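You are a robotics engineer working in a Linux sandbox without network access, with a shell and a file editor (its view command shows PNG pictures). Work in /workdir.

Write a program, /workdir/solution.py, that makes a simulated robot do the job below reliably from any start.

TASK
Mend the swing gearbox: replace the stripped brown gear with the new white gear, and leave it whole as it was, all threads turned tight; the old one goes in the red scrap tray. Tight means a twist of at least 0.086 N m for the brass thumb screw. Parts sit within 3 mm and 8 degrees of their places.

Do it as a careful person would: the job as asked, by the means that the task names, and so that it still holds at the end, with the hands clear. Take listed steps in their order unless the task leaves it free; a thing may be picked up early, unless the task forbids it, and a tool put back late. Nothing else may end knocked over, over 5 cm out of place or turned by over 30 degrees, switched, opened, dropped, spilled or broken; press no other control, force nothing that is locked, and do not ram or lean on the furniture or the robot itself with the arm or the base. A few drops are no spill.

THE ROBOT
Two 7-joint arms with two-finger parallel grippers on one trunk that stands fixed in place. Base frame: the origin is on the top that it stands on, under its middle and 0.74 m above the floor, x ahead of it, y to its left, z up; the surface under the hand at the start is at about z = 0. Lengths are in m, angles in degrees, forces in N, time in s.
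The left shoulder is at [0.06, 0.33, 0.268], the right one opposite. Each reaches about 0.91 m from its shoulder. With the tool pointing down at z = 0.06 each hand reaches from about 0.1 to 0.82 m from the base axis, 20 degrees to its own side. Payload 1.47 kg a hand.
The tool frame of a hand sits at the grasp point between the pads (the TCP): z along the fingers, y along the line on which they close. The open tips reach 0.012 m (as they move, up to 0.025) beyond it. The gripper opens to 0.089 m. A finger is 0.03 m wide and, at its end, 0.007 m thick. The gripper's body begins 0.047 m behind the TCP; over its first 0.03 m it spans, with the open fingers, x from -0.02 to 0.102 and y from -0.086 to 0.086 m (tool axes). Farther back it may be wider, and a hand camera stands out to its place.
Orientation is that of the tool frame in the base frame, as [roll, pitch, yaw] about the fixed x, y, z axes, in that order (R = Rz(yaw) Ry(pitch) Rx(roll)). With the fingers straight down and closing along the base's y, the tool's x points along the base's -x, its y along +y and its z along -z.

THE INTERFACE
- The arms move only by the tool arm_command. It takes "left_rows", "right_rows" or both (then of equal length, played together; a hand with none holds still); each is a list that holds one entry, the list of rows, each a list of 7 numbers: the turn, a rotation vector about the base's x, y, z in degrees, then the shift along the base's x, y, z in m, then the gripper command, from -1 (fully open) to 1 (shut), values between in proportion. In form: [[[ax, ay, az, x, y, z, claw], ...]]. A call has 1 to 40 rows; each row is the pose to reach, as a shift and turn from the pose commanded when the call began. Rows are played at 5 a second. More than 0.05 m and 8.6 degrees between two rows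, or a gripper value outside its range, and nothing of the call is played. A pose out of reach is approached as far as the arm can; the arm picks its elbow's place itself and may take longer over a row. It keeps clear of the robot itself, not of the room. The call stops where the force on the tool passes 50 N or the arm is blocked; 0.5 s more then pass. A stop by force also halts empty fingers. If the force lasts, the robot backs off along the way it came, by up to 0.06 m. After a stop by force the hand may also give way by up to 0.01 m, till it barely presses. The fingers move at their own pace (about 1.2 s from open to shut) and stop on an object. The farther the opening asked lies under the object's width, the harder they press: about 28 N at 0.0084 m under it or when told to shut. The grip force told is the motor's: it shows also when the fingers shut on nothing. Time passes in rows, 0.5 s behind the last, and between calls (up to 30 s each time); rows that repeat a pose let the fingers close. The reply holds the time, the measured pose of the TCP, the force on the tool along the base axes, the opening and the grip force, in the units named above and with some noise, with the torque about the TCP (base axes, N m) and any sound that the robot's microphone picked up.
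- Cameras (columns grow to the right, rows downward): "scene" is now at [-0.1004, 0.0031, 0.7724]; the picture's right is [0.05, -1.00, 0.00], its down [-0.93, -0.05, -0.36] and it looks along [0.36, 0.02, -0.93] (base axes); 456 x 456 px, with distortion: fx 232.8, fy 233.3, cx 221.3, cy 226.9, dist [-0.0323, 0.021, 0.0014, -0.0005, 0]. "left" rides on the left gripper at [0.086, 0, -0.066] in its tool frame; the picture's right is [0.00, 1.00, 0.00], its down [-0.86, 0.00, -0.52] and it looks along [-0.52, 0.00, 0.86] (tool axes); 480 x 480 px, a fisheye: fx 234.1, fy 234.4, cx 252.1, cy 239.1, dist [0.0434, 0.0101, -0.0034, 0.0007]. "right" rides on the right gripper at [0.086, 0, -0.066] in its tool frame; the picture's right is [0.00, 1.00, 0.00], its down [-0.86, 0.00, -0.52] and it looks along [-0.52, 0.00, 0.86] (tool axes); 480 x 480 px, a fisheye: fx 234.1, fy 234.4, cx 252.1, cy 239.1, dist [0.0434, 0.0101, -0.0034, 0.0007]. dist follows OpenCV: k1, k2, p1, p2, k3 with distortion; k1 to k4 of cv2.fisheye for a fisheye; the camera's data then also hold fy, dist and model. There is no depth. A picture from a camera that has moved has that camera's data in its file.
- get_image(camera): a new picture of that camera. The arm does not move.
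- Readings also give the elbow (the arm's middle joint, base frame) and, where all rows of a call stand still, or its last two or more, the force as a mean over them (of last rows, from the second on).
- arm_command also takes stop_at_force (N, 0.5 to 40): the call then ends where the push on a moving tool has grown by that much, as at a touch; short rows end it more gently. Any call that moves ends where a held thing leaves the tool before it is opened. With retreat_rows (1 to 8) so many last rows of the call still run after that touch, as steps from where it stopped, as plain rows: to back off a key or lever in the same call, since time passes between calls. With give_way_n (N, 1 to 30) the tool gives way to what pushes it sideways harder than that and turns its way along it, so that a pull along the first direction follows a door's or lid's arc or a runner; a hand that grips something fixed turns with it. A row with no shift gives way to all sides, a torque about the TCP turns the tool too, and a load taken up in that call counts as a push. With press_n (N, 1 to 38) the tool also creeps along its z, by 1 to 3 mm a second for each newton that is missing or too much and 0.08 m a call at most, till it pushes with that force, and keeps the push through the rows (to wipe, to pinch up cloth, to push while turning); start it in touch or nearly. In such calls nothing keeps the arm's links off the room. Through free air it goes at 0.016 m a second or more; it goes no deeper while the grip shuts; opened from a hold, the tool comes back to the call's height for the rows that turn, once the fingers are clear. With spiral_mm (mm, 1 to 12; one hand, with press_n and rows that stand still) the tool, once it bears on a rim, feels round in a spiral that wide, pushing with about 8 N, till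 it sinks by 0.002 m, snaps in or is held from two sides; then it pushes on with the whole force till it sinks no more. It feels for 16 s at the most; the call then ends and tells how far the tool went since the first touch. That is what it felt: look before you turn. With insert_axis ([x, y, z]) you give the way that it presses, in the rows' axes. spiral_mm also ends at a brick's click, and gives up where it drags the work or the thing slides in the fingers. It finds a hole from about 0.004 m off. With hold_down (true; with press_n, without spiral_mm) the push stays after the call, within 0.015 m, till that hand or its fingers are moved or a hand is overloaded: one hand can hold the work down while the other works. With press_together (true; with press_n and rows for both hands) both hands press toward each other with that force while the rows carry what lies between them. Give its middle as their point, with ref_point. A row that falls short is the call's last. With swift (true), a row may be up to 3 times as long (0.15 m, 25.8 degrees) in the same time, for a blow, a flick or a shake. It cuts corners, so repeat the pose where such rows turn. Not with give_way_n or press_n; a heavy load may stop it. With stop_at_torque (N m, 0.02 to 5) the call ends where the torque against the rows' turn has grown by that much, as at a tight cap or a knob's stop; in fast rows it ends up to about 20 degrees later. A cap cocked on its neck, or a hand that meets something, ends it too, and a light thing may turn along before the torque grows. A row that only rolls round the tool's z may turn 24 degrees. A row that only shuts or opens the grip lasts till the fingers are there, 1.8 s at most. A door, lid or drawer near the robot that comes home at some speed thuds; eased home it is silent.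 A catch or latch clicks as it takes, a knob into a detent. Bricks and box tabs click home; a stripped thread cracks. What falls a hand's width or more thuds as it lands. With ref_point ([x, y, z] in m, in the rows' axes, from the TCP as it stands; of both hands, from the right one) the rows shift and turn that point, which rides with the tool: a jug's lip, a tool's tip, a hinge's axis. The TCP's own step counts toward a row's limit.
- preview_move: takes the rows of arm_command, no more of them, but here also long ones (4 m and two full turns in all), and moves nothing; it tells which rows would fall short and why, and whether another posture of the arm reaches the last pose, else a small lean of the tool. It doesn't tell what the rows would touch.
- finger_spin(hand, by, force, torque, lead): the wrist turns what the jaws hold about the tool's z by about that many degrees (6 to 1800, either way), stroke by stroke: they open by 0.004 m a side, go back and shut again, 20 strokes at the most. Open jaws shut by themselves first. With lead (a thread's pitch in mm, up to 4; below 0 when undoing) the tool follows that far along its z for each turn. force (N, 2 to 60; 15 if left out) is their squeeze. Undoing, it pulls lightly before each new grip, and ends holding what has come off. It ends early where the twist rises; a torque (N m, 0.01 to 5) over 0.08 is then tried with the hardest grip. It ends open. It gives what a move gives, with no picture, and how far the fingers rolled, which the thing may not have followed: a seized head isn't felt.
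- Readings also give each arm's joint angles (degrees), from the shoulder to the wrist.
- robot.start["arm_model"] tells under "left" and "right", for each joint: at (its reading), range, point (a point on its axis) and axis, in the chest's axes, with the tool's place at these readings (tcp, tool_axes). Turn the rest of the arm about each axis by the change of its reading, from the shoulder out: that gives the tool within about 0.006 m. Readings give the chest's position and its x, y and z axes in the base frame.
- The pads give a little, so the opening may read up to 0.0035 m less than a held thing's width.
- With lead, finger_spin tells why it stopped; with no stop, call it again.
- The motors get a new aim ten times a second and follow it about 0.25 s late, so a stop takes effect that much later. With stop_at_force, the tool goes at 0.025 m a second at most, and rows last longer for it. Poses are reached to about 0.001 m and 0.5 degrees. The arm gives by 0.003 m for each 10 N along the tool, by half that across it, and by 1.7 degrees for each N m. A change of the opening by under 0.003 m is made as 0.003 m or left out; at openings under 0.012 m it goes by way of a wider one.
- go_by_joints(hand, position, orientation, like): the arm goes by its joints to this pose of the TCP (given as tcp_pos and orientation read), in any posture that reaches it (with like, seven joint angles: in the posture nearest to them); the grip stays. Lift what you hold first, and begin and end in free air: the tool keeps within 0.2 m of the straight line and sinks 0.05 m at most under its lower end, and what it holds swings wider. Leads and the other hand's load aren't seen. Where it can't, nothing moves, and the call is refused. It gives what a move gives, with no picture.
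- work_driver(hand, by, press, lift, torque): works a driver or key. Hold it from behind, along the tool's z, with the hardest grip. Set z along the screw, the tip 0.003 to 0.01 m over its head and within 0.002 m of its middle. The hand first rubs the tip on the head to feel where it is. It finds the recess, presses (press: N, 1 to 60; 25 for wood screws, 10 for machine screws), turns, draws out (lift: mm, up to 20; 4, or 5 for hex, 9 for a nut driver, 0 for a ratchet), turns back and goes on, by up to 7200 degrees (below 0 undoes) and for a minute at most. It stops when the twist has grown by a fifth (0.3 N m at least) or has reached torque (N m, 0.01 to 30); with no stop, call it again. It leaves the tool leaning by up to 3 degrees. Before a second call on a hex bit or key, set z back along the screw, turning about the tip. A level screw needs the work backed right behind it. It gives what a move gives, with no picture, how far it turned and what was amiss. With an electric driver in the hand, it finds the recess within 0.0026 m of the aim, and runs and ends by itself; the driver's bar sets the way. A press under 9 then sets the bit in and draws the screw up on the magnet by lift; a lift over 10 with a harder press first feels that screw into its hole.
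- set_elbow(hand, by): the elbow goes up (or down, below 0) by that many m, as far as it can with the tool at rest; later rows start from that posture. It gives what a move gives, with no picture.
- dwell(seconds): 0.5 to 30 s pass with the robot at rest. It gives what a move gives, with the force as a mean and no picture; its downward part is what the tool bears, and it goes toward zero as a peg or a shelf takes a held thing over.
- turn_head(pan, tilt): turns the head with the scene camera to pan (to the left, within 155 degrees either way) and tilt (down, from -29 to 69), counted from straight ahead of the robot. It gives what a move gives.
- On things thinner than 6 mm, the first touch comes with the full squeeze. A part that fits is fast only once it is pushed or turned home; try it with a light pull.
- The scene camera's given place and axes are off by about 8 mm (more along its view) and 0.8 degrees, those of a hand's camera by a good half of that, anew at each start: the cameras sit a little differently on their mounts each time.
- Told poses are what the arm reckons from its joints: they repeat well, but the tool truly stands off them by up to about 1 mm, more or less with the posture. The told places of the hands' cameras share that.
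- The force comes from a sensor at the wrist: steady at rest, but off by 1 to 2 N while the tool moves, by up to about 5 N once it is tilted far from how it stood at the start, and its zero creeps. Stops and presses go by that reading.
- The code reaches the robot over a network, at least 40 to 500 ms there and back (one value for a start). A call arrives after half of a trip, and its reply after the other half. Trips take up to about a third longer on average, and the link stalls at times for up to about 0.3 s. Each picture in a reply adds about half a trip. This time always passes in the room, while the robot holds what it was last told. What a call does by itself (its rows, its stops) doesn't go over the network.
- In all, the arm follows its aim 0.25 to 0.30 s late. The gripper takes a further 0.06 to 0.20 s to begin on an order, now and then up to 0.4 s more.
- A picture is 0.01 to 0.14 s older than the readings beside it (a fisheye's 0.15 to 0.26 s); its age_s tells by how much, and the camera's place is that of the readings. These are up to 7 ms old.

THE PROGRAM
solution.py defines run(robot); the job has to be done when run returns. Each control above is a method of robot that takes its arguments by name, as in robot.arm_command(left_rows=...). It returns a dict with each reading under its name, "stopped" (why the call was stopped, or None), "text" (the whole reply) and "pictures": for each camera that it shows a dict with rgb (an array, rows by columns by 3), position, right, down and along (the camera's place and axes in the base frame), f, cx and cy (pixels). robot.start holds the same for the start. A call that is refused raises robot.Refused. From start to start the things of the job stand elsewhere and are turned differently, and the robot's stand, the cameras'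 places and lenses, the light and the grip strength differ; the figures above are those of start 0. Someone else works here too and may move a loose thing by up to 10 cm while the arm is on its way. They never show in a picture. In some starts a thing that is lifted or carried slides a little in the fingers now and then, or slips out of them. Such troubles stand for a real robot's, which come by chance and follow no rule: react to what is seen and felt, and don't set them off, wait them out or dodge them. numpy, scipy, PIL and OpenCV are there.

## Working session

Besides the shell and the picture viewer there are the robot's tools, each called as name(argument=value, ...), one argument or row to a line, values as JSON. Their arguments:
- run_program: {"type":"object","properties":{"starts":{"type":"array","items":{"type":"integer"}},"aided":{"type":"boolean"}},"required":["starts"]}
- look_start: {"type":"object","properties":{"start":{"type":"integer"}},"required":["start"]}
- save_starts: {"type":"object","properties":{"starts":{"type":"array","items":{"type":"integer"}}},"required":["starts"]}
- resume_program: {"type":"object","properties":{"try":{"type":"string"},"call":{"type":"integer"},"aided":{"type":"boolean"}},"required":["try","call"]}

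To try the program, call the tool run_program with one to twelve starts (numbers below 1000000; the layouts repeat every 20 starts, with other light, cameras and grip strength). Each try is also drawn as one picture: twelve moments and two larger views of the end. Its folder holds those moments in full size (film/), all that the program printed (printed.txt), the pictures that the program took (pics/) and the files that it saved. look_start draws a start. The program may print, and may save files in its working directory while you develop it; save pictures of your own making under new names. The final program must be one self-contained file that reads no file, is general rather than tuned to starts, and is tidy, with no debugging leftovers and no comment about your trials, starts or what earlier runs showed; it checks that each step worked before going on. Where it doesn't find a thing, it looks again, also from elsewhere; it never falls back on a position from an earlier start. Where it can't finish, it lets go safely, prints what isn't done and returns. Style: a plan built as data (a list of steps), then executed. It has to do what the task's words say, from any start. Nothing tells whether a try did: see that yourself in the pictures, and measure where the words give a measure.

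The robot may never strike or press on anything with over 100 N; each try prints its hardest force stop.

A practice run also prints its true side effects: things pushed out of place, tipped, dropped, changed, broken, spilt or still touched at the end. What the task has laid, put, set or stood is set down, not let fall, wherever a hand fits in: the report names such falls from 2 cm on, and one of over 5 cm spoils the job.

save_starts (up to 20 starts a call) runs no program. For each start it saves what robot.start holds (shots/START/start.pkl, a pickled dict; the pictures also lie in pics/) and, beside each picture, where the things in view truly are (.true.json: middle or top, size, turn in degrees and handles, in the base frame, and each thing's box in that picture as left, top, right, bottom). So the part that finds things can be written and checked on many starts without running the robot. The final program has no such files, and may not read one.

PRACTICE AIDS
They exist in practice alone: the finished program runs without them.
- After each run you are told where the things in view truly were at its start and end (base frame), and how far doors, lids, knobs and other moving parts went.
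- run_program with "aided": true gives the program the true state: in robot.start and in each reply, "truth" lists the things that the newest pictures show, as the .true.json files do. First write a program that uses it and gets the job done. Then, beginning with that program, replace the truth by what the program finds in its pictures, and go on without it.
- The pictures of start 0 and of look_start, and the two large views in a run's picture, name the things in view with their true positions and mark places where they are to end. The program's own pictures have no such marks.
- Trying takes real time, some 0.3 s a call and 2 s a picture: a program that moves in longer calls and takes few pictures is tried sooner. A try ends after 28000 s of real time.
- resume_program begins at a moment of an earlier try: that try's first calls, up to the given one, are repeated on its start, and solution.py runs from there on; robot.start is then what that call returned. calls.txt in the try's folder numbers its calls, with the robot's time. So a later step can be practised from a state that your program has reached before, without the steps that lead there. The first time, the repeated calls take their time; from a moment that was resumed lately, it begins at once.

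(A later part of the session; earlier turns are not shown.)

```bash
cd /workdir && sed -n 420,900p solution.py
```

```text
    def pixels(self, points):
        """The pixels of points that are given in the camera's frame."""
        aside = np.maximum(np.linalg.norm(points[..., :2], axis=-1, keepdims=True), 1e-9)
        angle = np.minimum(np.arctan2(aside, points[..., 2:]), 1.6)
        return self.centre + self.focal * points[..., :2] * self._bent(angle) / aside

    def project(self, points):
        return self.pixels(carried(self.to_camera, points))

    def shows(self, points, hand_margin=0.0):
        """Which of these points of the camera's frame lie well within the picture and clear of the hand."""
        pixels = self.pixels(points)
        shown = np.all((pixels > 5) & (pixels < np.subtract(self.rgb.shape[1::-1], 6)), axis=-1)
        shown &= np.linalg.norm((pixels - self.centre) / self.focal, axis=-1) < 1.08
        shown[shown] = self.hand.entry(self.to_camera @ self.tool, points[shown], -hand_margin) > 1
        return shown

    @cached_property
    def shown(self):
        """Which cells of the bench's grid the picture shows."""
        return self.shows(carried(self.to_camera, level(GRID, GRID_HEIGHT)), 0.002)

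    @cached_property
    def colours(self):
        """For each colour, how well each pixel fits it. Colours are judged against the green of the mat."""
        tones = np.log(self.rgb + 2)
        near = self.shown & (np.abs(GRID[..., 0] - 0.27) < 0.17) & (np.abs(GRID[..., 1] + 0.05) < 0.45)
        bench = sample(tones, self.project(level(GRID, GRID_HEIGHT)))[near if near.sum() > 500 else self.shown]
        green = bench[:, 1] - bench[:, 0]
        tones = tones - np.median(bench[np.abs(green - np.percentile(green, 88)) < 0.06], axis=0)
        light, red, yellow = tones.mean(-1), tones[..., 0] - tones[..., 1], tones[..., 1] - tones[..., 2]
        mat = 1 - ramp(np.hypot(red, yellow), 0.07, 0.15)
        grey = (1 - mat) * ramp(red, 0.42, 0.34) * ramp(np.abs(yellow), 0.24, 0.16)
        return {
            "mat": mat * ramp(light, -1.3, -1.0),
            "pale": grey * ramp(light, -0.75, -0.25),
            "dark": np.maximum(grey * ramp(light, -0.05, -0.3), ramp(light, -0.8, -1.1) * ramp(yellow, 0.3, 0.2)),
            "brass": ramp(yellow, 0.42, 0.58) * ramp(red, 0.8, 0.7),
            "wood": ramp(red, 0.28, 0.36) * ramp(red, 0.62, 0.54) * ramp(yellow, 0.12, 0.2) * ramp(yellow, 0.6, 0.5),
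            "brown": ramp(red, 0.4, 0.5) * ramp(yellow, 0.18, 0.32),
            "red": ramp(red, 0.6, 0.85) * ramp(yellow, 0.45, 0.3),
        }

    def top(self, colour, z=GRID_HEIGHT):
        """How well the picture fits a colour over the bench's grid, taken at height z."""
        return sample(self.colours[colour], self.project(level(GRID, z))) * self.shown

    def contour(self, scene, around=()):
        """For each body of a scene in the camera's frame: its edge points in sight, with their directions."""
        blockers = [*scene, *((shape, self.to_camera @ pose) for shape, pose in around)]
        found = []
        for shape, pose in scene:
            outline = shape.outline(inverse(pose)[:3, 3])
            points = carried(pose, outline[:, :3])
            seen = self.shows(points, 0.0005)
            for other, other_pose in blockers:
                seen &= other.entry(other_pose, points, 0.00005) > 1
            found.append(outline[seen])
        return found

    def normals(self, outline, pose):
        """The pixels of outline points, and the picture's direction across the outline at each."""
        pixels = self.pixels(carried(pose, outline[:, :3]))
        along = self.pixels(carried(pose, outline[:, :3] + 1e-4 * outline[:, 3:])) - pixels
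        along /= np.maximum(np.linalg.norm(along, axis=1, keepdims=True), 1e-9)
        return pixels, along[:, ::-1] * (1, -1)

    def contrast(self, pixels, normals, offsets):
        """The change of colour per pixel across each outline point, at these offsets from it."""
        def colours(at):
            spots = pixels[:, None] + normals[:, None] * at[None, :, None]
            beside = normals[:, None, ::-1] * (0.8, -0.8)
            return sample(self.rgb, spots + beside) + sample(self.rgb, spots - beside)
        return np.linalg.norm(colours(offsets + 0.6) - colours(offsets - 0.6), axis=-1) / 2.4


@dataclass
class Fit:
    values: np.ndarray
    support: float = 0.0   # the share of the outline that lies on an edge
    count: int = 0         # the number of outline points in sight


def nearest_edges(view, pixels, normals, reach):
    """For each outline point: the offset of the likeliest edge within about reach pixels, and its weight."""
    offsets = np.arange(-2 * reach - 1, 2 * reach + 1.01, 0.5)
    contrast = view.contrast(pixels, normals, offsets)
    before, here, after = contrast[:, :-2], contrast[:, 1:-1], contrast[:, 2:]
    merit = np.where((here > before) & (here >= after), here / (here + 12), 0.0)
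    merit *= np.exp(-0.5 * (offsets[1:-1] / reach) ** 2)
    best = np.arange(len(pixels)), merit.argmax(1)
    fine = 0.25 * (after - before)[best] / np.maximum((2 * here - before - after)[best], 1e-6)
    weight = np.where(merit[best] > 0, ramp(here[best], 2, 9), 0.0)
    return offsets[1:-1][best[1]] + np.clip(fine, -0.25, 0.25), weight


def fit_outline(views, scene, start, spread, reaches=(3, 2, 1.5, 1, 1), around=()):
    """Moves the values from start till the outlines of scene(values, view) lie on the views' edges.

    The scene is a list of shapes with their poses in the camera's frame. Spread tells how far each
    value may be off. The bodies around, given in the base frame, only hide things.
    """
    start, spread = np.array(start, float), np.array(spread, float)
    fit = Fit(start)
    for reach in reaches:
        slopes, gaps, weights = [], [], []
        for view in views:
            bodies = scene(fit.values, view)
            nudged = [scene(fit.values + 0.01 * step, view) for step in np.diag(spread)]
            for index, outline in enumerate(view.contour(bodies, around)):
                if len(outline):
                    pixels, normals = view.normals(outline, bodies[index][1])
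                    moves = [view.pixels(carried(other[index][1], outline[:, :3])) - pixels for other in nudged]
                    gap, weight = nearest_edges(view, pixels, normals, reach)
                    slopes.append(100 * np.sum(np.array(moves) * normals, axis=-1).T)
                    gaps.append(gap)
                    weights.append(weight)
        if not gaps:
            return Fit(fit.values)
        slope, gap, weight = np.vstack(slopes), np.concatenate(gaps), np.concatenate(weights)
        step = np.zeros(len(start))
        for _ in range(6):
            trust = weight / (1 + ((gap - slope @ step) / (0.5 * reach)) ** 2) ** 2
            normal = slope.T @ (slope * trust[:, None]) + np.eye(len(start))
            step = np.linalg.solve(normal, slope.T @ (gap * trust) - (fit.values - start) / spread)
        fit = Fit(fit.values + step * spread, float(np.mean(weight * (np.abs(gap - slope @ step) < 0.8))), len(gap))
    return fit


def fit_pose(views, kind, pose, spread, around=(), reaches=(3, 2, 1.5, 1, 1)):
    """Refines a pose by shifts along and turns about the base's axes, within spread. Gives the pose and the fit."""
    middle = shift(*kind.middle(pose))
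    rest = inverse(middle) @ pose
    free = np.nonzero(spread)[0]

    def placed(values):
        change = np.zeros(6)
        change[free] = values
        return shift(*change[:3]) @ middle @ turn(*change[3:]) @ rest

    fit = fit_outline(views, lambda values, view: [(kind.shape, view.to_camera @ placed(values))],
                      np.zeros(len(free)), np.array(spread)[free], reaches, around)
    return placed(fit.values), fit


def colour_share(view, kind, pose, around=()):
    """How much of what would show of a thing at this pose has its colour."""
    corners = kind.shape.points(view.to_camera @ pose)
    pairs = np.random.default_rng(0).integers(len(corners), size=(2, 400))
    points = corners[pairs].mean(0)
    reach = kind.shape.entry(view.to_camera @ pose, points)
    seen = np.isfinite(reach) & view.shows(points)
    for shape, other in around:
        seen &= shape.entry(view.to_camera @ other, points) > reach
    if seen.sum() < 60:
        return 0.0
    return float(sample(view.colours[kind.colour], view.pixels(points[seen])[None]).mean())


def turned_by_bore(views, pose):
    """The knob's pose, turned end over end if the dark of its bore shows at the wrong end."""
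    flipped = pose @ shift(z=KNOB.height) @ turn(y=180)
    vote = 0.0
    for view, (sign, end) in product(views, ((1, pose), (-1, flipped))):
        eye = carried(inverse(end), view.camera[:3, 3])
        rings = [carried(view.to_camera @ end, circle(radius, 0.0008)[:, :3]) for radius in (0.002, 0.0065)]
        if all(view.shows(ring).all() for ring in rings):
            bore, face = (sample(view.rgb, view.pixels(ring)[None]).sum(-1) for ring in rings)
            vote += sign * ramp(-eye[2] / np.linalg.norm(eye), 0.25, 0.6) * (0.58 - bore.min() / (np.median(face) + 1))
    return flipped if vote < 0 else pose


# ---------------------------------------------------------------------------- what is known of the bench

LOOK_ALIKE = [{"pale"}, {"brass", "brown"}]
SMALL = 0.03  # the height that a small unknown thing is taken to have


@dataclass
class Sighting:
    merit: float
    pose: np.ndarray
    nest: str = "loose"


class Bench:
    """The things on the bench and the room between them, as the pictures showed them."""

    def __init__(self):
        self.knob = Thing("knob", KNOB, shift(z=0.095), 0.0014)
        self.screws = [Thing(name, SCREW, shift(x, 0, 0.067), PITCH * THREAD_TURNS)
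                       for name, x in (("near screw", -EAR), ("far screw", EAR))]
        self.cover = Thing("cover", COVER, shift(z=0.072))
        self.old_gear = Thing("brown gear", OLD_GEAR, shift(z=0.056))
        self.new_gear = Thing("white gear", NEW_GEAR, shift(z=0.056))
        self.block = Thing("screw block", BLOCK)
        self.tray = Thing("scrap tray", TRAY)
        self.things = [self.knob, *self.screws, self.cover, self.old_gear, self.new_gear, self.block, self.tray]
        self.gearbox = None
        self.clutter = np.zeros(GRID.shape[:2])

    def seat_of(self, part):
        return self.gearbox @ part.seat

    def holes(self):
        """The poses of screws that stand in the block."""
        return [self.block.pose @ shift(side * BLOCK_HOLE, 0, 0.01) for side in (-1, 1)]

    def bodies(self, but=()):
        fixed = [] if self.gearbox is None else [(shape, self.gearbox) for shape in (STAND, WORKS, FIXING_TABS)]
        return fixed + [thing.body for thing in self.things
                        if thing.pose is not None and thing.nest != "hand" and thing not in but]

    def note(self, thing, sighting):
        """Takes in where a thing was seen. Screws that stand in the block go along with it."""
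        if thing is self.block and thing.pose is not None:
            if abs(wrapped(heading(sighting.pose) - heading(thing.pose))) > 90:
                sighting.pose = sighting.pose @ turn(z=180)
            for screw in self.screws:
                if screw.nest == "block":
                    screw.pose = sighting.pose @ inverse(thing.pose) @ screw.pose
        thing.pose, thing.nest = sighting.pose, sighting.nest

    # -- room

    def map_out(self, views):
        """Marks what these views show as bare mat, and gives everything unknown a height.

        What fills the far side is the leaflet, whose face leans back. All else is small.
        """
        known = ndimage.binary_dilation(self._footprints(), iterations=8)
        for view in views:
            known |= ndimage.binary_opening(view.top("mat", 0) > 0.6, iterations=2)
        taken = ndimage.binary_opening(~known, iterations=2)
        wide = ndimage.binary_opening(taken, np.ones((35, 35))) & (GRID[..., 0] > 0.3)
        tall = ndimage.binary_dilation(wide, np.ones((3, 3)), iterations=12, mask=taken)
        face = np.minimum(2.8 * CELL * np.cumsum(tall, axis=0), 0.275)
        self.clutter = ndimage.maximum_filter(np.where(tall, face, SMALL * taken), size=7)

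    def _footprints(self, but=()):
        covered = np.zeros(GRID.shape[:2], np.uint8)
        for shape, pose in self.bodies(but):
            cv2.fillConvexPoly(covered, cv2.convexHull(np.c_[cells(shape.points(pose))[::-1]].astype(np.int32)), 1)
        return covered > 0

    def room(self, bodies, but=()):
        """The least room that these bodies leave to all that stands on the bench.

        Unknown things are drawn too wide and with steep sides, so a dip into them counts for less.
        """
        least = 0.05
        for body in bodies:
            points = body[0].points(body[1])
            under = self.clutter[cells(points)]
            over = (points[:, 2] - under)[under > 0].min(initial=least)
            least = min(least, max(over, over / 4))
            low, high = points.min(0) - least, points.max(0) + least
            for other in self.bodies(but):
                corners = other[0].points(other[1])
                if np.all(corners.max(0) > low) and np.all(corners.min(0) < high):
                    least = min(least, gap_between(body, other))
        return least

    def bare_spots(self, part):
        """Places on the mat with room for a part, the handiest first."""
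        size = np.hypot(*part.kind.shape.edges[:, :2].T).max()
        bare = CELL * ndimage.distance_transform_edt(~self._footprints([part]) & (self.clutter == 0)) - size
        reach = np.linalg.norm(GRID - SHOULDER[:2], axis=-1)
        merit = np.minimum(bare, 0.05) - 0.2 * np.linalg.norm(GRID - self.gearbox[:2, 3], axis=-1)
        merit = np.where(bare > 0.015, merit - 0.5 * np.abs(reach - np.clip(reach, 0.26, 0.45)), -1)
        spots = []
        while merit.max() > -1 and len(spots) < 6:
            spots.append(GRID.reshape(-1, 2)[merit.argmax()])
            merit[np.linalg.norm(GRID - spots[-1], axis=-1) < 0.05] = -1
        return spots

    def avoid(self, pose):
        """Marks a place where something unknown was felt."""
        near = np.linalg.norm(GRID - pose[:2, 3], axis=-1) < 0.02
        self.clutter[near] = np.maximum(self.clutter[near], SMALL)

    def is_at(self, part, goal):
        if goal in ("seat", "block") or part.nest == "hand":
            return part.nest == goal
        middle = part.kind.middle(part.pose)
        return middle[2] < 0.02 if goal == "mat" else TRAY.shape.depth(self.tray.pose, middle[None])[0] > 0.003

    def _ground(self, thing, start, ray):
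        """The height at which a ray meets something that the thing could lie on."""
        bearers = self.bodies(but=[other for other in self.things if other.kind.round or other is thing])
        reach = min(shape.entry(shift(*-start) @ pose, ray[None])[0] for shape, pose in bearers)
        return start[2] + reach * ray[2] if thing.kind.holds and np.isfinite(reach) else 0.0

    # -- finding things

    def find_gearbox(self, views):
        """Takes the gearbox to be where most of the views show it. False if none does."""
        poses = [seen.pose for seen in map(self._gearbox_in, views) if seen.merit > 0.15]
        if poses:
            marks = np.array([carried(pose, [0, 0.05, 0]) for pose in poses])
            typical = poses[np.linalg.norm(marks - marks[:, None], axis=-1).sum(0).argmin()]
            self._set_gearbox(shift(*np.median(poses, axis=0)[:2, 3]) @ turn(z=heading(typical)))
        return bool(poses)

    @staticmethod
    def _gearbox_in(view):
        """The best match for a dark knob between two brass heads, over a pale cover."""
        def around(colour, z):
            return cv2.GaussianBlur(view.top(colour, z), (0, 0), 0.004 / CELL)
        brass, dark, pale = around("brass", 0.095), around("dark", 0.115), around("pale", 0.075)
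        places = GRID[dark > 0.4]
        best = Sighting(0.0, None)
        for angle in range(-180, 180, 3) if len(places) else ():
            def at(x, y):
                return cells(places + carried(turn(z=angle), [x, y, 0])[:2])
            merit = (dark[at(0, 0)] * brass[at(-EAR, 0)] * brass[at(EAR, 0)]
                     * pale[at(-0.018, -0.04)] * pale[at(0.018, -0.04)])
            if merit.max() > best.merit:
                best = Sighting(float(merit.max()), shift(*places[merit.argmax()]) @ turn(z=angle))
        return best

    def measure_gearbox(self, views):
        """Fits the closed gearbox and the camera's error on its mount to views from several sides."""
        parts = [self.knob, self.cover, *self.screws]

        def error(values):
            return shift(*values[3:6]) @ turn(*values[6:])

        def scene(values, view):
            box = inverse(view.told @ error(values)) @ shift(*values[:2]) @ turn(z=values[2])
            return [(STAND, box), *((part.kind.shape, box @ part.seat) for part in parts)]

        start = [*self.gearbox[:2, 3], heading(self.gearbox), *np.zeros(6)]
        spread = [0.008, 0.008, 4, 0.005, 0.005, 0.005, 0.6, 0.6, 0.6]
        fit = fit_outline(views, scene, start, spread, (14, 12, 10, 8, 6, 4, 3, 2, 1.5, 1, 1), [(WORKS, self.gearbox)])
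        self._set_gearbox(shift(*fit.values[:2]) @ turn(z=fit.values[2]))
        return error(fit.values), fit.support

    def _set_gearbox(self, pose):
        self.gearbox = pose
        for part in (self.knob, self.cover, self.old_gear, *self.screws):
            part.pose, part.nest, part.firm = self.seat_of(part), "seat", part.kind in (KNOB, SCREW)

    def find(self, thing, view):
        """The likeliest sighting of a thing in a view, or None."""
        around = self.bodies(but=[thing])
        sightings = [self._in_nest(thing, view, pose, nest, around) for pose, nest in self._nests(thing)]
        for place in self._peaks(thing.kind, view):
            sightings += self._loose(thing, view, place, around)
        sightings = [seen for seen in sightings if seen is not None and not self._is_other(thing, seen)]
        for seen in sightings:
            seen.merit -= 0.2 * sum(apart(seen.pose, missed) < 0.015 for missed in thing.missed_at)
            if thing.pose is not None:
                seen.merit += 0.2 * ramp(apart(seen.pose, thing.pose), 0.15, 0)
        return max((seen for seen in sightings if seen.merit > 1.1), key=lambda seen: seen.merit, default=None)

    def _nests(self, thing):
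        if thing.seat is None:
            return []
        seat = self.seat_of(thing)
        nests = [(seat @ turn(z=angle), "seat") for angle in ((0,) if thing.kind.round else range(-24, 25, 4))]
        if thing.kind is SCREW:
            nests += [(seat @ shift(z=thing.rise), "seat"), *((hole, "block") for hole in self.holes())]
        if thing.nest == "fallen":
            nests.append((thing.pose, "fallen"))
        return nests

    def _is_other(self, thing, seen):
        """Whether something else is known to be there."""
        middle = thing.kind.middle(seen.pose)
        loose = seen.nest == "loose"
        if loose and thing.pose is not None and self.clutter[cells(middle)] >= SMALL:
            return True
        if thing.kind.colour == "pale" and FIXING_TABS.depth(self.gearbox, middle[None] - (0, 0, 0.013))[0] > -0.003:
            return True
        return any(other is not thing and other.nest != "hand" and other.pose is not None
                   and (other.kind is thing.kind or loose and {other.kind.colour, thing.kind.colour} in LOOK_ALIKE)
                   and other.kind.shape.depth(other.pose, middle[None])[0] > -0.003 for other in self.things)

    def _in_nest(self, thing, view, pose, nest, around):
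        if np.linalg.norm(pose[:3, 3] - view.camera[:3, 3]) > 0.3:
            return None
        kind = thing.kind
        spread = (0.0003, 0.0003, 0.002, 0, 0, 0 if kind.round else 3) if nest == "seat" else (0.002, 0.002, 0, 0, 0, 0)
        found, fit = fit_pose([view], kind, pose, spread, around, (4, 3, 2, 1.5, 1, 1))
        share = colour_share(view, kind, found, around)
        if fit.count < 25 or fit.support < 0.35 or share < 0.45 or np.linalg.norm(found[:3, 3] - pose[:3, 3]) > 0.004:
            return None
        if abs(found[2, 3] - pose[2, 3]) < 0.001:
            found[2, 3] = pose[2, 3]
        merit = fit.support + share + 0.3
        return Sighting(merit, found, "loose" if thing.doubted and merit < 1.75 else nest)

    @staticmethod
    def _peaks(kind, view):
        """Places of the grid where a patch of the thing's colour and size stands out."""
        colour = view.top(kind.colour)
        size = 0.6 * kind.radius / CELL
        response = cv2.GaussianBlur(colour, (0, 0), size) - cv2.GaussianBlur(colour, (0, 0), 2.5 * size)
        peaks = (response == ndimage.maximum_filter(response, int(3 * size))) & (response > 0.1)
        return GRID[peaks][np.argsort(-response[peaks])[:14]]

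    def _loose(self, thing, view, place, around):
        """Sightings near a place of the grid, one for each way in which the thing may rest there."""
        kind, eye = thing.kind, view.camera[:3, 3]
        ground = self._ground(thing, eye, np.append(place, GRID_HEIGHT) - eye)

        def on_ray(spot, z):
            return eye[:2] + (spot - eye[:2]) * (eye[2] - z) / (eye[2] - GRID_HEIGHT)

        half = int((1.5 * kind.radius + 0.018) / CELL * eye[2] / max(eye[2] - ground, 0.05))
        slack = int((0.4 * kind.radius + 0.006) / CELL)
        steps = CELL * np.arange(-half - slack, half + slack + 1)
        patch = level(place + np.stack(np.meshgrid(steps, steps, indexing="ij"), axis=-1), GRID_HEIGHT)
        shown = view.shows(carried(view.to_camera, patch), 0.001)
        colour, mat = (sample(view.colours[name], view.project(patch)) * shown for name in (kind.colour, "mat"))
        rays = (patch[slack:-slack, slack:-slack] - eye).reshape(-1, 3)
        sightings = []
        for rests in kind.resting_poses(15):
            matches = []
            for rest in shift(z=ground) @ rests:
                height = kind.middle(rest)[2]
                inner = np.isfinite(kind.shape.entry(shift(*-eye) @ shift(*on_ray(place, height)) @ rest, rays))
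                inner = inner.reshape(2 * half + 1, -1).astype(np.float32)
                ring = cv2.dilate(inner, np.ones((7, 7))) - inner
                if inner.sum() and ring.sum():
                    match = cv2.matchTemplate(colour, inner / inner.sum() - ring / ring.sum(), cv2.TM_CCORR)
                    i, j = np.unravel_index(match.argmax(), match.shape)
                    on_mat = np.sum(mat[i:i + len(ring), j:j + len(ring)] * ring) / ring.sum()
                    if match[i, j] > 0.3 and (ground > 0 or on_mat > 0.2):
                        spot = on_ray(place + CELL * np.array([i - slack, j - slack]), height)
                        matches.append((float(match[i, j]), shift(*spot) @ rest))
            for match, pose in sorted(matches, key=lambda pair: -pair[0])[:3]:
                spread = (0.003, 0.003, 0, 0, 0, 10 * (len(rests) > 1))
                pose, fit = fit_pose([view], kind, pose, spread, around, (4, 3, 2, 1.5, 1, 1))
                if fit.count >= 20 and fit.support > 0.3:
                    pose = turned_by_bore([view], pose) if kind is KNOB else pose
                    sightings.append(Sighting(match + fit.support, pose))
        return sightings

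    def find_fallen(self, part, views):
        """The sighting of a part that may lie any way round, from close views on several sides, or None."""
        kind, around = part.kind, self.bodies(but=[part])
        steps = np.arange(-0.016, 0.017, 0.002)
        points = kind.middle(part.pose) + np.stack(np.meshgrid(steps, steps, 1.5 * steps), axis=-1).reshape(-1, 3)
        agreed = np.ones(len(points))
        for view in views:
            blur = 0.4 * kind.radius * view.focal[0] / np.linalg.norm(kind.middle(part.pose) - view.camera[:3, 3])
            colour = cv2.GaussianBlur(view.colours[kind.colour], (0, 0), blur)
            agreed *= 0.1 + sample(colour, view.project(points)[None])[0]
        patch = points[agreed.argmax()]
        bulk = kind.shape.edges[:, :3].mean(0)

        def fitted(pose, tumbles, reaches):
            spread = (0.003, 0.003, 0.003, 12, 12, 12) if tumbles else (0.004, 0.004, 0, 0, 0, 12)
            pose, fit = fit_pose(views, kind, pose, spread, around, reaches)
            share = np.mean([colour_share(view, kind, pose, around) for view in views])
            return Sighting(fit.support * (fit.count > 50) + share + 0.1 * (not tumbles), pose, "fallen")

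        def best_of(starts, tumbles):
            rough = sorted((fitted(pose, tumbles, (6, 4, 2)) for pose in starts), key=lambda seen: -seen.merit)
            return [fitted(seen.pose, tumbles, (3, 2, 1.5, 1, 1)) for seen in rough[:6]]

        ground = self._ground(part, patch, np.array([0, 0, -1.0]))
        resting = [shift(*(patch - carried(rest, bulk))[:2], ground) @ rest
                   for rests in kind.resting_poses(30) for rest in rests]
        anyhow = [shift(*patch) @ turn(z=azimuth) @ turn(y=angle) @ shift(*-bulk) for angle in range(0, 181, 22)
                  for azimuth in np.linspace(0, 360, int(1 + 14 * np.sin(np.radians(angle))), endpoint=False)]
        if not kind.round:
            resting = [part.pose]
            anyhow = [shift(z=z) @ part.pose @ turn(x, y) for x, y, z in product((-20, 0, 20), (-20, 0, 20), (0, 0.01))]
        sightings = best_of(resting, False) + best_of([part.pose, *anyhow], True)
        if kind is KNOB:
            sightings = [replace(seen, pose=turned_by_bore(views, seen.pose)) for seen in sightings]
        return max((seen for seen in sightings if seen.merit > 1.1 and not self._is_other(part, seen)),
                   key=lambda seen: seen.merit, default=None)

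    def follow(self, thing, view, load):
        """Refines the pose of a thing that lies half hidden under the hand. False if it is no longer there."""
        around = [*self.bodies(but=[thing]), load]
        spread = (0.002, 0.002, 0, 0, 0, 2)
```

```bash
cd /workdir && sed -n 900,1380p solution.py
```

```text
        spread = (0.002, 0.002, 0, 0, 0, 2)
        pose, fit = fit_pose([view], thing.kind, thing.pose, spread, around, (5, 4, 3, 2, 1.5, 1, 1))
        if fit.support < 0.3 or apart(pose, thing.pose) > 0.005 or colour_share(view, thing.kind, pose, around) < 0.5:
            return False
        self.note(thing, Sighting(fit.support, pose))
        return True


# ---------------------------------------------------------------------------- the arm

HOME = np.array([0.3, -0.2, 0.27, -90.0, 0.0])
HOME_JOINTS = [28, -40, 0, 145, 0, 70, -60]
ELBOW_HEIGHT = 0.56
LEFT_PARK = np.array([0.22, 0.5, 0.35])
WRIST = 0.247  # behind the TCP
SLIGHT_TILT = 17


def within_reach(stance):
    """The stance with its yaw counted within the wrist's range, or None if the arm can't take it."""
    wrist = carried(tool(stance), [0, 0, -WRIST]) - SHOULDER
    middle = np.degrees(np.arctan2(wrist[1], wrist[0])) - 180
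    off = wrapped(stance[3] - middle)
    nearest = np.linalg.norm([*wrist[:2], max(wrist[2], 0)])  # on the way down to it
    return facing(stance, middle + off) if nearest > 0.175 and np.linalg.norm(wrist) < 0.68 and abs(off) < 155 else None


def is_roomy(stance):
    """Whether the hand stands so well out from the robot's own body that the arm is sure of room for itself."""
    wrist = carried(tool(stance), [0, 0, -WRIST])
    shoulders = np.array([SHOULDER, SHOULDER * (1, -1, 1)])
    return min(stance[0], wrist[0]) > 0.15 and np.linalg.norm(wrist - shoulders, axis=1).min() > 0.26


class Arm:
    """The right arm, moved from stance to stance."""

    def __init__(self, robot):
        self.robot, self.reply = robot, robot.start
        self.mount = inverse(self.pose) @ camera_pose(robot.start["pictures"]["right"])
        self.camera_error = np.eye(4)
        self.opening = WIDEST
        self.sounds = ""
        self.aim = HOME
        self._take_stock()

    @property
    def pose(self):
        pose = shift(*self.reply["right_tcp_pos"])
        pose[:3, :3] = Rotation.from_euler("xyz", self.reply["right_orientation"], degrees=True).as_matrix()
        return pose

    @property
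    def width(self):
        return self.reply["right_grip_width"]

    def _call(self, name, **arguments):
        self.reply = getattr(self.robot, name)(**arguments)
        self.sounds += str(self.reply.get("heard") or "")

    def _take_stock(self):
        """Counts on from where the tool is measured to be."""
        self.commanded = pose = self.pose
        yaw = self.aim[3] + wrapped(heading(pose @ turn(z=90)) - 90 - self.aim[3])
        tilt = np.degrees(np.arctan2(pose[:3, 2] @ turn(z=yaw)[:3, 0], -pose[2, 2]))
        self.aim = np.array([*pose[:3, 3], yaw, tilt if abs(tilt - self.aim[4]) > 3 else self.aim[4]])

    def _rows(self, stances, openings):
        rows, last = [], np.zeros(3)
        for stance, opening in zip(stances, openings):
            short = turn_between(self.commanded, tool(stance))
            long = short * (1 - 360 / max(np.linalg.norm(short), 1e-9))
            last = short if np.linalg.norm(short - last) < np.linalg.norm(long - last) else long
            rows.append(np.r_[last, stance[:3] - self.commanded[:3, 3], 1 - 2 * opening / WIDEST].tolist())
        return [rows]

    def make_ready(self):
        """Parks the left hand and brings the right one over the bench."""
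        way = between(np.zeros(5), np.r_[LEFT_PARK - self.reply["left_tcp_pos"], 0, 0], 0.03)
        self._call("arm_command", left_rows=[[[0, 0, 0, *step[:3].tolist(), -1] for step in way]])
        angles = Rotation.from_matrix(tool(HOME)[:3, :3]).as_euler("xyz", degrees=True)
        self._call("go_by_joints", hand="right", position=HOME[:3].tolist(), orientation=angles.tolist(),
                   like=HOME_JOINTS)
        self.aim = HOME
        self._take_stock()

    def lift_elbow(self):
        """Brings the elbow back up if it has swung out, so that the joints keep clear of their ends."""
        sunk = ELBOW_HEIGHT - self.reply["right_elbow"][2]
        if sunk > 0.05 and abs(self.reply["right_joint angles"][4]) > 25 and abs(self.aim[4]) < SLIGHT_TILT:
            self._call("set_elbow", hand="right", by=sunk)
            self._take_stock()

    def look(self):
        picture = self.robot.get_image(camera="right")["pictures"]["right"]
        return View(picture, self.width, self.mount, self.camera_error)

    def can_follow(self, corners):
        """Whether the robot reckons that it reaches all these stances in turn."""
        ways = ([stance for a, b in zip([self.aim, *corners], corners) for stance in between(a, b, step, 500 * step)]
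                for step in (0.02, 0.04, 0.08, 0.16, 0.3))
        way = next(way for way in ways if len(way) <= 40)
        reply = self.robot.preview_move(right_rows=self._rows(way, [self.opening] * len(way)))
        return "every row is in reach" in reply["text"]

    def play(self, stances, openings=None, **options):
        """One call through these stances. Tells whether it was stopped or fell well short."""
        openings = openings or [self.opening] * len(stances)
        self._call("arm_command", right_rows=self._rows(stances, openings), **options)
        self.aim, self.commanded, self.opening = stances[-1], tool(stances[-1]), openings[-1]
        stopped = bool(self.reply["stopped"]) or not self.is_at(self.aim, 0.02)
        if stopped or "press_n" in options:
            self._take_stock()
        return stopped

    def go(self, stance, step=0.03, **options):
        """A straight move through free air. What it falls short by is made up for in the next one."""
        way = between(self.aim, stance, step)
        if any(self.play(way[first:first + 20], **options) for first in range(0, len(way), 20)):
            return True
        short = np.clip((self.pose[:3, 3] - stance[:3]) / 2, -0.0007, 0.0007)
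        self.commanded = shift(*self.pose[:3, 3] - short - stance[:3]) @ tool(stance)
        self.commanded[:3, :3] = (turn(*turn_between(tool(stance), self.pose) / 2) @ tool(stance))[:3, :3]
        return False

    def is_at(self, stance, within):
        turned = np.linalg.norm(turn_between(self.pose, tool(stance)))
        return turned < 3 and np.linalg.norm(self.pose[:3, 3] - stance[:3]) < within

    def settle(self, stance):
        for _ in range(4):
            if np.allclose(self.aim, stance) and apart(self.pose, tool(stance)) < 0.0003 or self.go(stance, 0.005):
                return

    def lower(self, stance, step=0.002, force=3):
        """Feels its way down to a stance. Tells whether something bore it up on the way."""
        stopped_at = np.inf
        while self.go(stance, step, stop_at_force=force):
            if stopped_at - self.aim[2] < 0.0007:
                return True
            stopped_at, step = self.aim[2], 0.001
        return False

    def give_way(self):
        """Lets the next moves give way to the sideways push that the tool feels now."""
        push = np.clip(self.reply["right_wrist_force"][:2], -6, 6)
        self.commanded = shift(*-0.00013 * push) @ self.commanded

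    def is_held_down(self):
        """A light pull on what the fingers hold. If it gives, the hand stays up."""
        start, height = self.aim, self.pose[2, 3]
        self.play(between(start, raised(start, 0.004), 0.001), stop_at_force=5)
        if self.pose[2, 3] - height > 0.0025:
            return False
        self.play([start])
        return True

    def set_fingers(self, opening):
        self._call("arm_command", right_rows=[[[0, 0, 0, 0, 0, 0, 1 - 2 * opening / WIDEST]] * 2])
        self.opening = opening
        if self.reply["stopped"]:
            self._take_stock()

    def press(self, force, rows=2, **options):
        """Presses straight down where it stands. With a spiral, tells whether that found a way in."""
        self._take_stock()
        self.commanded = tool(self.aim)
        self.play([self.aim] * rows, press_n=force, **options)
        return "it sank" in self.reply["text"]

    def twist(self, torque):
        """Turns the screw between the fingers on with the hardest grip. Tells whether the twist rose to the torque."""
        self._call("finger_spin", hand="right", by=90, force=60, torque=torque, lead=1000 * PITCH)
        self._take_stock()
        self.opening = self.width
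        return "rose to the torque" in self.reply["text"]


# ---------------------------------------------------------------------------- choosing grips, places and ways

HOVER = 0.05          # above a grip, for the last look
CLEARANCE = 0.015     # around the hand and its load on the way
LOWEST_WAY = 0.05     # over all loose things, wherever they are
SWINGS = sorted(range(-165, 181, 15), key=abs)
TILTS = (0, -8, 8, -15, 15, -25, 25, 32, -35, -45, -52, -58)
ASIDES = (0, 0.005, -0.005, 0.008, -0.008, 0.0105, -0.0105)

# The leans at which a part may be let go, for each kind of goal. A part that can't be stood up at once is
# laid on its side for a new grip: "handy" so that the next grip can stand it up, "side" any way round.
# One that lies in a tight spot is first just moved "clear" of it, with a rough grip and leaning as it does.
LEANS = {"seat": (0,), "block": (0,), "mat": (0, 10, 20), "tray": (0, 90, 109, 180),
         "handy": (67, 90, 100, 110, 120), "side": (67, 90, 100, 110, 120), "upturned": (180,)}


@dataclass
class Grip:
    part: Thing
    hold: Hold
    stance: np.ndarray        # at which the part is taken
    held: np.ndarray          # the part's pose in the tool frame
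    seems: np.ndarray = None  # how far off that the camera shows it

    def _fit(self, view, placed, start, spread, reaches):
        hand, shape = view.to_camera @ view.tool, self.part.kind.shape
        return fit_outline([view], lambda values, _: [(shape, hand @ placed(values))], start, spread, reaches)

    def _spun(self, angle):
        return self.held @ turn(z=0 if self.part.kind.round else angle)

    def close_at(self, pose):
        """Takes in the tool's true pose as the fingers close. Only across the pads do they centre the part."""
        middle = [0, 0, self.hold.height]
        off = carried(inverse(pose) @ self.part.pose, middle) - carried(self.held, middle)
        self.held = shift(off[0], 0, off[2]) @ self.held

    def memorise(self, view):
        """Notes how the part shows between the fingers before it is lifted."""
        reaches = (4, 3, 2, 1.5, 1, 1) if self.part.kind.round else (10, 7, 5, 3, 2, 1, 1)
        spread = (0.001, 0.0005, 3)
        fit = self._fit(view, lambda values: shift(*values[:2]) @ self._spun(values[2]), np.zeros(3), spread, reaches)
        self.seems, self.held = shift(*fit.values[:2]), self._spun(fit.values[2])

    def update(self, view):
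        """Sees whether the part has since slid, tipped or spun in the fingers."""
        kind, pivot = self.part.kind, shift(z=tip_reach(self.hold.width) - self.hold.depth)

        def slid(values):
            return pivot @ turn(y=values[1]) @ inverse(pivot) @ shift(z=values[0]) @ self._spun(values[2])

        def first_look(values):
            pose = view.to_camera @ view.tool @ self.seems @ slid(values)
            outline = view.contour([(kind.shape, pose)])[0]
            if len(outline) < 20:
                return 0.0
            gap, weight = nearest_edges(view, *view.normals(outline, pose), 2)
            return float(np.mean(weight / (1 + (gap / 1.5) ** 2)))

        def refined(start, doubt):
            reaches = (3, 2, 1.5, 1, 1) if kind.round else (7, 5, 3, 2, 1, 1)
            spread = (0.002, 2 if start[1] else 0.01, 3)
            fit = self._fit(view, lambda values: self.seems @ slid(values), start, spread, reaches)
            return fit.support + colour_share(view, kind, view.tool @ self.seems @ slid(fit.values)) - doubt, fit.values

        fits = [refined(np.zeros(3), 0)]
        for pitches, doubt in (((0,), 0.1), ((-32, -24, -16, -8, 8, 16, 24, 32), 0.3)):
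            starts = [(0.001 * slide, pitch, 0) for slide in range(-10, 16) for pitch in pitches]
            fits += [refined(start, doubt) for start in sorted(starts, key=first_look)[-3:]]
        merit, values = max(fits, key=lambda fit: fit[0])
        if merit > 0.7:
            self.held = slid(values * (abs(values[0]) > 0.0006, 1, 1))


@dataclass
class Place:
    stance: np.ndarray    # at which the part is let go
    entry: float          # how far above that the part is free of shaft or hole

    @property
    def hover(self):
        return raised(self.stance, self.entry + CLEARANCE)


def lowest(bodies):
    return min(shape.points(pose)[:, 2].min() for shape, pose in bodies)


def own_room(bodies):
    """The least room that these bodies leave to the robot's trunk and the arm's foot."""
    return -max(OWN_BODY.depth(np.eye(4), shape.points(pose)).max() for shape, pose in bodies)


def is_like(a, b):
    """Whether the fingers stand much the same at these two stances."""
    return np.linalg.norm((a - b)[:3]) < 0.004 and abs(wrapped(a[3] - b[3])) < 10 and abs(a[4] - b[4]) < 10


def hand_at(stance, opening, grip=None):
    """The bodies of the hand and of what it holds."""
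    pose = tool(stance)
    if grip is None:
        return [(hand_shape(opening, True), pose)]
    return [(hand_shape(grip.hold.width, True), pose), (grip.part.kind.shape, pose @ grip.held)]


def grip_on(part, hold, yaw, tilt=0.0, aside=0.0):
    """The grip with the hold this far aside of the pads' middle. The pads square the part's axis to their faces."""
    depth = min(hold.depth, 0.008 - 0.38 * abs(aside))
    pinch = shift(aside, 0, tip_reach(hold.width) - depth)
    stance = np.r_[carried(part.pose, [0, 0, hold.height]) - (tool([0, 0, 0, yaw, tilt]) @ pinch)[:3, 3], yaw, tilt]
    held = inverse(tool(stance)) @ part.pose
    squared = turn(*np.degrees(np.cross(held[:3, 2], held[:3, 2] * (1, 0, 1))))
    return Grip(part, hold, stance, pinch @ squared @ inverse(pinch) @ held)


def rough_hold(part, yaw):
    """A hold on the whole of a part, however it lies between fingers that face this yaw."""
    across = (part.kind.shape.points(part.pose) - part.kind.middle(part.pose)) @ turn(z=yaw)[:3, 1]
    return Hold(part.kind.height / 2, 2 * np.abs(across).max(), 0.004)


class Planner:
    """Finds stances that the arm can take and that leave room to everything on the bench."""

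    def __init__(self, bench, arm):
        self.bench, self.arm = bench, arm
        self._righting_grips = lru_cache(maxsize=None)(self._righting_grips)
        self._can_right = lru_cache(maxsize=None)(self._can_right)

    @property
    def usual_yaw(self):
        """The fingers close along the line of the screws and the camera rides over the motor."""
        return heading(self.bench.gearbox) - 90

    def is_free(self, stance, opening, grip=None, own_clearance=CLEARANCE):
        bodies, reached = hand_at(stance, opening, grip), within_reach(stance)
        return (reached is not None and abs(reached[3] - stance[3]) < 1 and lowest(bodies) > LOWEST_WAY
                and own_room(bodies) > own_clearance and self.bench.room(bodies) > CLEARANCE)

    def way(self, start, end, opening, grip=None):
        """The corners of the lowest clear way up, across and down; by the middle of the bench if need be.

        A hand that is tilted far stands upright for a wide swing, which would else wind the wrist up.
        The way may keep as near to the robot's own body as its ends are.
        """
        own_clearance = min(CLEARANCE, *(own_room(hand_at(stance, opening, grip)) - 0.002 for stance in (start, end)))
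        upright = [stance * (1, 1, 1, 1, 0) for stance in (start, end)]
        detour = [facing(HOME, np.clip(stance[3], -300, 0)) for stance in (start, end)]
        routes = [[start, end], [start, *detour, end]]
        wide = abs(end[3] - start[3]) > 20 or np.linalg.norm((end - start)[:2]) > 0.05
        if wide and max(abs(start[4]), abs(end[4])) > SLIGHT_TILT:
            routes.insert(0, [start, *upright, end])
        for stances in routes:
            heights = max(start[2], end[2]) + 0.001 * np.arange(19) ** 2
            for height in heights[heights < 0.36]:
                corners = [raised(stance, height - stance[2]) for stance in stances]
                steps = [step for a, b in zip(corners, corners[1:]) for step in between(a, b, 0.015, 12)]
                if all(self.is_free(step, opening, grip, own_clearance) for step in [corners[0], *steps[::-1]]):
                    return [*corners, end]
        return None

    def _has_room(self, stance, opening, part, margin):
        """Whether the open hand has this much room at a stance, and comes down to it without touching anything."""
        def room(by):
            hand = hand_at(raised(stance, by), opening)
            return min(own_room(hand), self.bench.room(hand, but=[part]))
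        return (stance is not None and room(0) > margin
                and all(room(by) > max(margin, 0.001) for by in (HOVER, 0.017, 0.033, 0.075)))

    def grips(self, part, stop):
        """All grips that suit a part's shape, clear the ground and can set it down at this stop, the plainest first."""
        kind, pose = part.kind, part.pose
        slant = np.hypot(*pose[:2, 2])
        first = azimuth_of(pose) if slant > 0.1 else self.usual_yaw if kind.round else heading(pose) - 90
        yaws = [first + swing for swing in SWINGS if slant * abs(np.sin(np.radians(swing))) < 0.2]
        holds = list(product(kind.holds, yaws))
        if stop == "clear":
            holds = [(rough_hold(part, first + swing), first + swing) for swing in SWINGS if kind.round]
        choices = [(0, 0, holds[0])] if part.nest == "seat" else product(ASIDES, TILTS, holds)
        for aside, tilt, (hold, yaw) in choices:
            grip = grip_on(part, hold, yaw, tilt, aside)
            if self._tilts(grip, stop):
                hand = hand_at(grip.stance, hold.width + 0.002)
                if lowest(hand) > 0.001 and gap_between(hand[0], part.body) > -0.0003:
                    yield grip

    def choose_grip(self, part, goal):
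        """A grip and where it can take the part: to the goal, or to a stop where it can be gripped better."""
        self._righting_grips.cache_clear()
        self._can_right.cache_clear()
        lying = ["handy", "side", "upturned"] if lean(part.pose) > 45 else []
        stops = dict.fromkeys([goal, part.kind.stand, "mat", *lying, *["clear"] * (part.nest != "seat")])
        for stop, margin in [*product(stops, (0.005, 0.001)), *product(stops, (-0.004,))]:
            targets = self._targets(part, stop)
            for grip in self.grips(part, stop):
                if any(is_like(grip.stance, blocked) for blocked in part.blocked):
                    continue
                grip.stance, opening = within_reach(grip.stance), grip.hold.opening
                if self._has_room(grip.stance, opening, part, margin) and any(self._places(grip, stop, targets)):
                    there = self.way(self.arm.aim, raised(grip.stance, HOVER), opening)
                    if there and self.arm.can_follow([*there, grip.stance]):
                        return grip, stop
        raise Mishap(f"the hand can't get at the {part.name}")

    def choose_place(self, grip, goal):
        for place in self._places(grip, goal, self._targets(grip.part, goal)):
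            there = self.way(self.arm.aim, place.hover, 0, grip)
            if there and self.arm.can_follow([*there, place.stance]):
                return place
        return None

    def _targets(self, part, goal):
        """Where the part may stand for this goal, each with the height of the way in."""
        bench = self.bench
        if goal == "seat":
            pose = bench.seat_of(part) @ shift(z=part.rise)
            return [(pose[:3, 3], (COVER_TOP if part.kind is SCREW else SHAFT_TOP) - pose[2, 3])]
        if goal == "block":
            others = [screw.pose for screw in bench.screws if screw is not part and screw.nest == "block"]
            holes = [hole for hole in bench.holes() if all(apart(hole, other) > 0.01 for other in others)]
            return [(hole[:3, 3], BLOCK.height - hole[2, 3]) for hole in holes]
        if goal == "tray":
            return [(carried(bench.tray.pose, [x, 0, 0.004]), 0.0) for x in (0, -0.015, 0.015)]
        return [(np.append(spot, 0), 0.0) for spot in bench.bare_spots(part)]

    @staticmethod
    def _tilts(grip, goal):
        """The tilts of the tool at which the part may be let go."""
        kind = grip.part.kind
        upright = np.degrees(np.arctan2(grip.held[0, 2], grip.held[2, 2])) + 180
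        if goal == "seat":
            return [wrapped(upright)] if grip.hold is kind.holds[0] and abs(wrapped(upright)) < SLIGHT_TILT else []
        if goal == "clear":
            return [grip.stance[4]]
        leans = [angle for angle in LEANS[goal] if goal != "mat" or angle <= kind.rights_itself]
        tilts = [wrapped(upright + sign * angle) for angle in leans for sign in ((1, -1) if angle % 180 else (1,))]
        return [tilt for tilt in tilts if min(TILTS) - 1 < tilt < max(TILTS) + 1]

    def _places(self, grip, goal, targets):
        """All places among the targets where the hand has room to let its load go."""
        part = grip.part
        for tilt in self._tilts(grip, goal):
            hand, load = hand_at([0, 0, 0, 0, tilt], 0, grip)
            foot = load[1][:3, 3]
            if goal not in ("seat", "block"):
                foot = np.append(part.kind.middle(load[1])[:2], lowest([hand, load]))
                if lowest([load]) - foot[2] > 0.005:
                    continue
            first = self.usual_yaw if part.kind.round else heading(self.bench.gearbox) - heading(load[1])
            yaws = np.add(first, SWINGS if part.kind.round or goal != "seat" else [0])
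            for yaw, (target, entry) in product(yaws, targets):
                if goal != "handy" or self._is_handy(part, tuple(target), turn(z=yaw) @ load[1]):
                    stance = within_reach(np.r_[target - carried(turn(z=yaw), foot), yaw, tilt])
                    if self._has_room(stance, grip.hold.opening, part, 0.001 if entry else 0.005):
                        yield Place(stance, entry)

    def _is_handy(self, part, spot, pose):
        """Whether the next grip can stand up a part that is laid here, turned like this pose, even if it rolls."""
        rests = [angle for angle in part.kind.rests if abs(angle - lean(pose)) < 31]
        return all(self._can_right(part, spot, rest, 15 * (round(azimuth_of(pose) / 15) + roll))
                   for roll in (0, -1, 1) for rest in rests)

    def _can_right(self, part, spot, rest, azimuth):
        for grip in self._righting_grips(part, rest):
            position = carried(shift(*spot) @ turn(z=azimuth), grip.stance[:3])
            stance = within_reach(np.r_[position, grip.stance[3] + azimuth, grip.stance[4]])
            if self._has_room(stance, grip.hold.opening, part, 0.005) and is_roomy(stance):
                return True
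        return False

    def _righting_grips(self, part, rest):
        """Some grips that can stand up a part which lies over the origin at this lean."""
        lying = replace(part, pose=part.kind.resting(rest), nest="loose")
        targets = self._targets(part, "mat")
        return list(islice((grip for grip in self.grips(lying, "mat") if any(self._places(grip, "mat", targets))), 6))

    def lookouts(self, thing, opening, grip):
        """Stances from which to look for a thing: around its last place first, then all over the bench."""
        last = (self.bench.gearbox if thing.pose is None else thing.pose)[:2, 3]
        others = sorted(product((0.2, 0.36), np.arange(-0.48, 0.3, 0.14)), key=lambda spot: np.linalg.norm(last - spot))
        sides = (0, 90, -90, 45, -45, 180)
        for spot, swings in [(last, sides), (last, sides[1:]), (last, sides[2:]), *((spot, sides) for spot in others)]:
            stances = (within_reach(np.r_[carried(shift(*spot) @ turn(z=yaw), [0.05, 0, height]), yaw, 0])
                       for yaw in np.add(self.usual_yaw, swings) for height in (0.13, 0.17, 0.22))
            yield from self._first_free(stances, opening, grip)

    def side_views(self, part, opening):
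        """Stances close over a part, from which the camera looks at it from different sides."""
        middle = part.kind.middle(part.pose)
        for ahead, swing in product((0, 0.05), (0, 90, -90, 180, 45, -45, 135, -135)):
            stances = (within_reach(np.r_[middle + (ahead, 0, height), self.usual_yaw + swing, 0])
                       for height in (0.07, 0.1, 0.13, 0.16))
            yield from self._first_free(stances, opening)

    def _first_free(self, stances, opening, grip=None):
        return islice((stance for stance in stances if stance is not None and self.is_free(stance, opening, grip)), 1)

    def stroke(self, stance, screw):
        """The least and the greatest yaw between which the hand can turn a screw."""
        def is_open(yaw):
            reached = within_reach(facing(stance, yaw))
            hand = hand_at(facing(stance, yaw), SCREW.holds[0].width)
```

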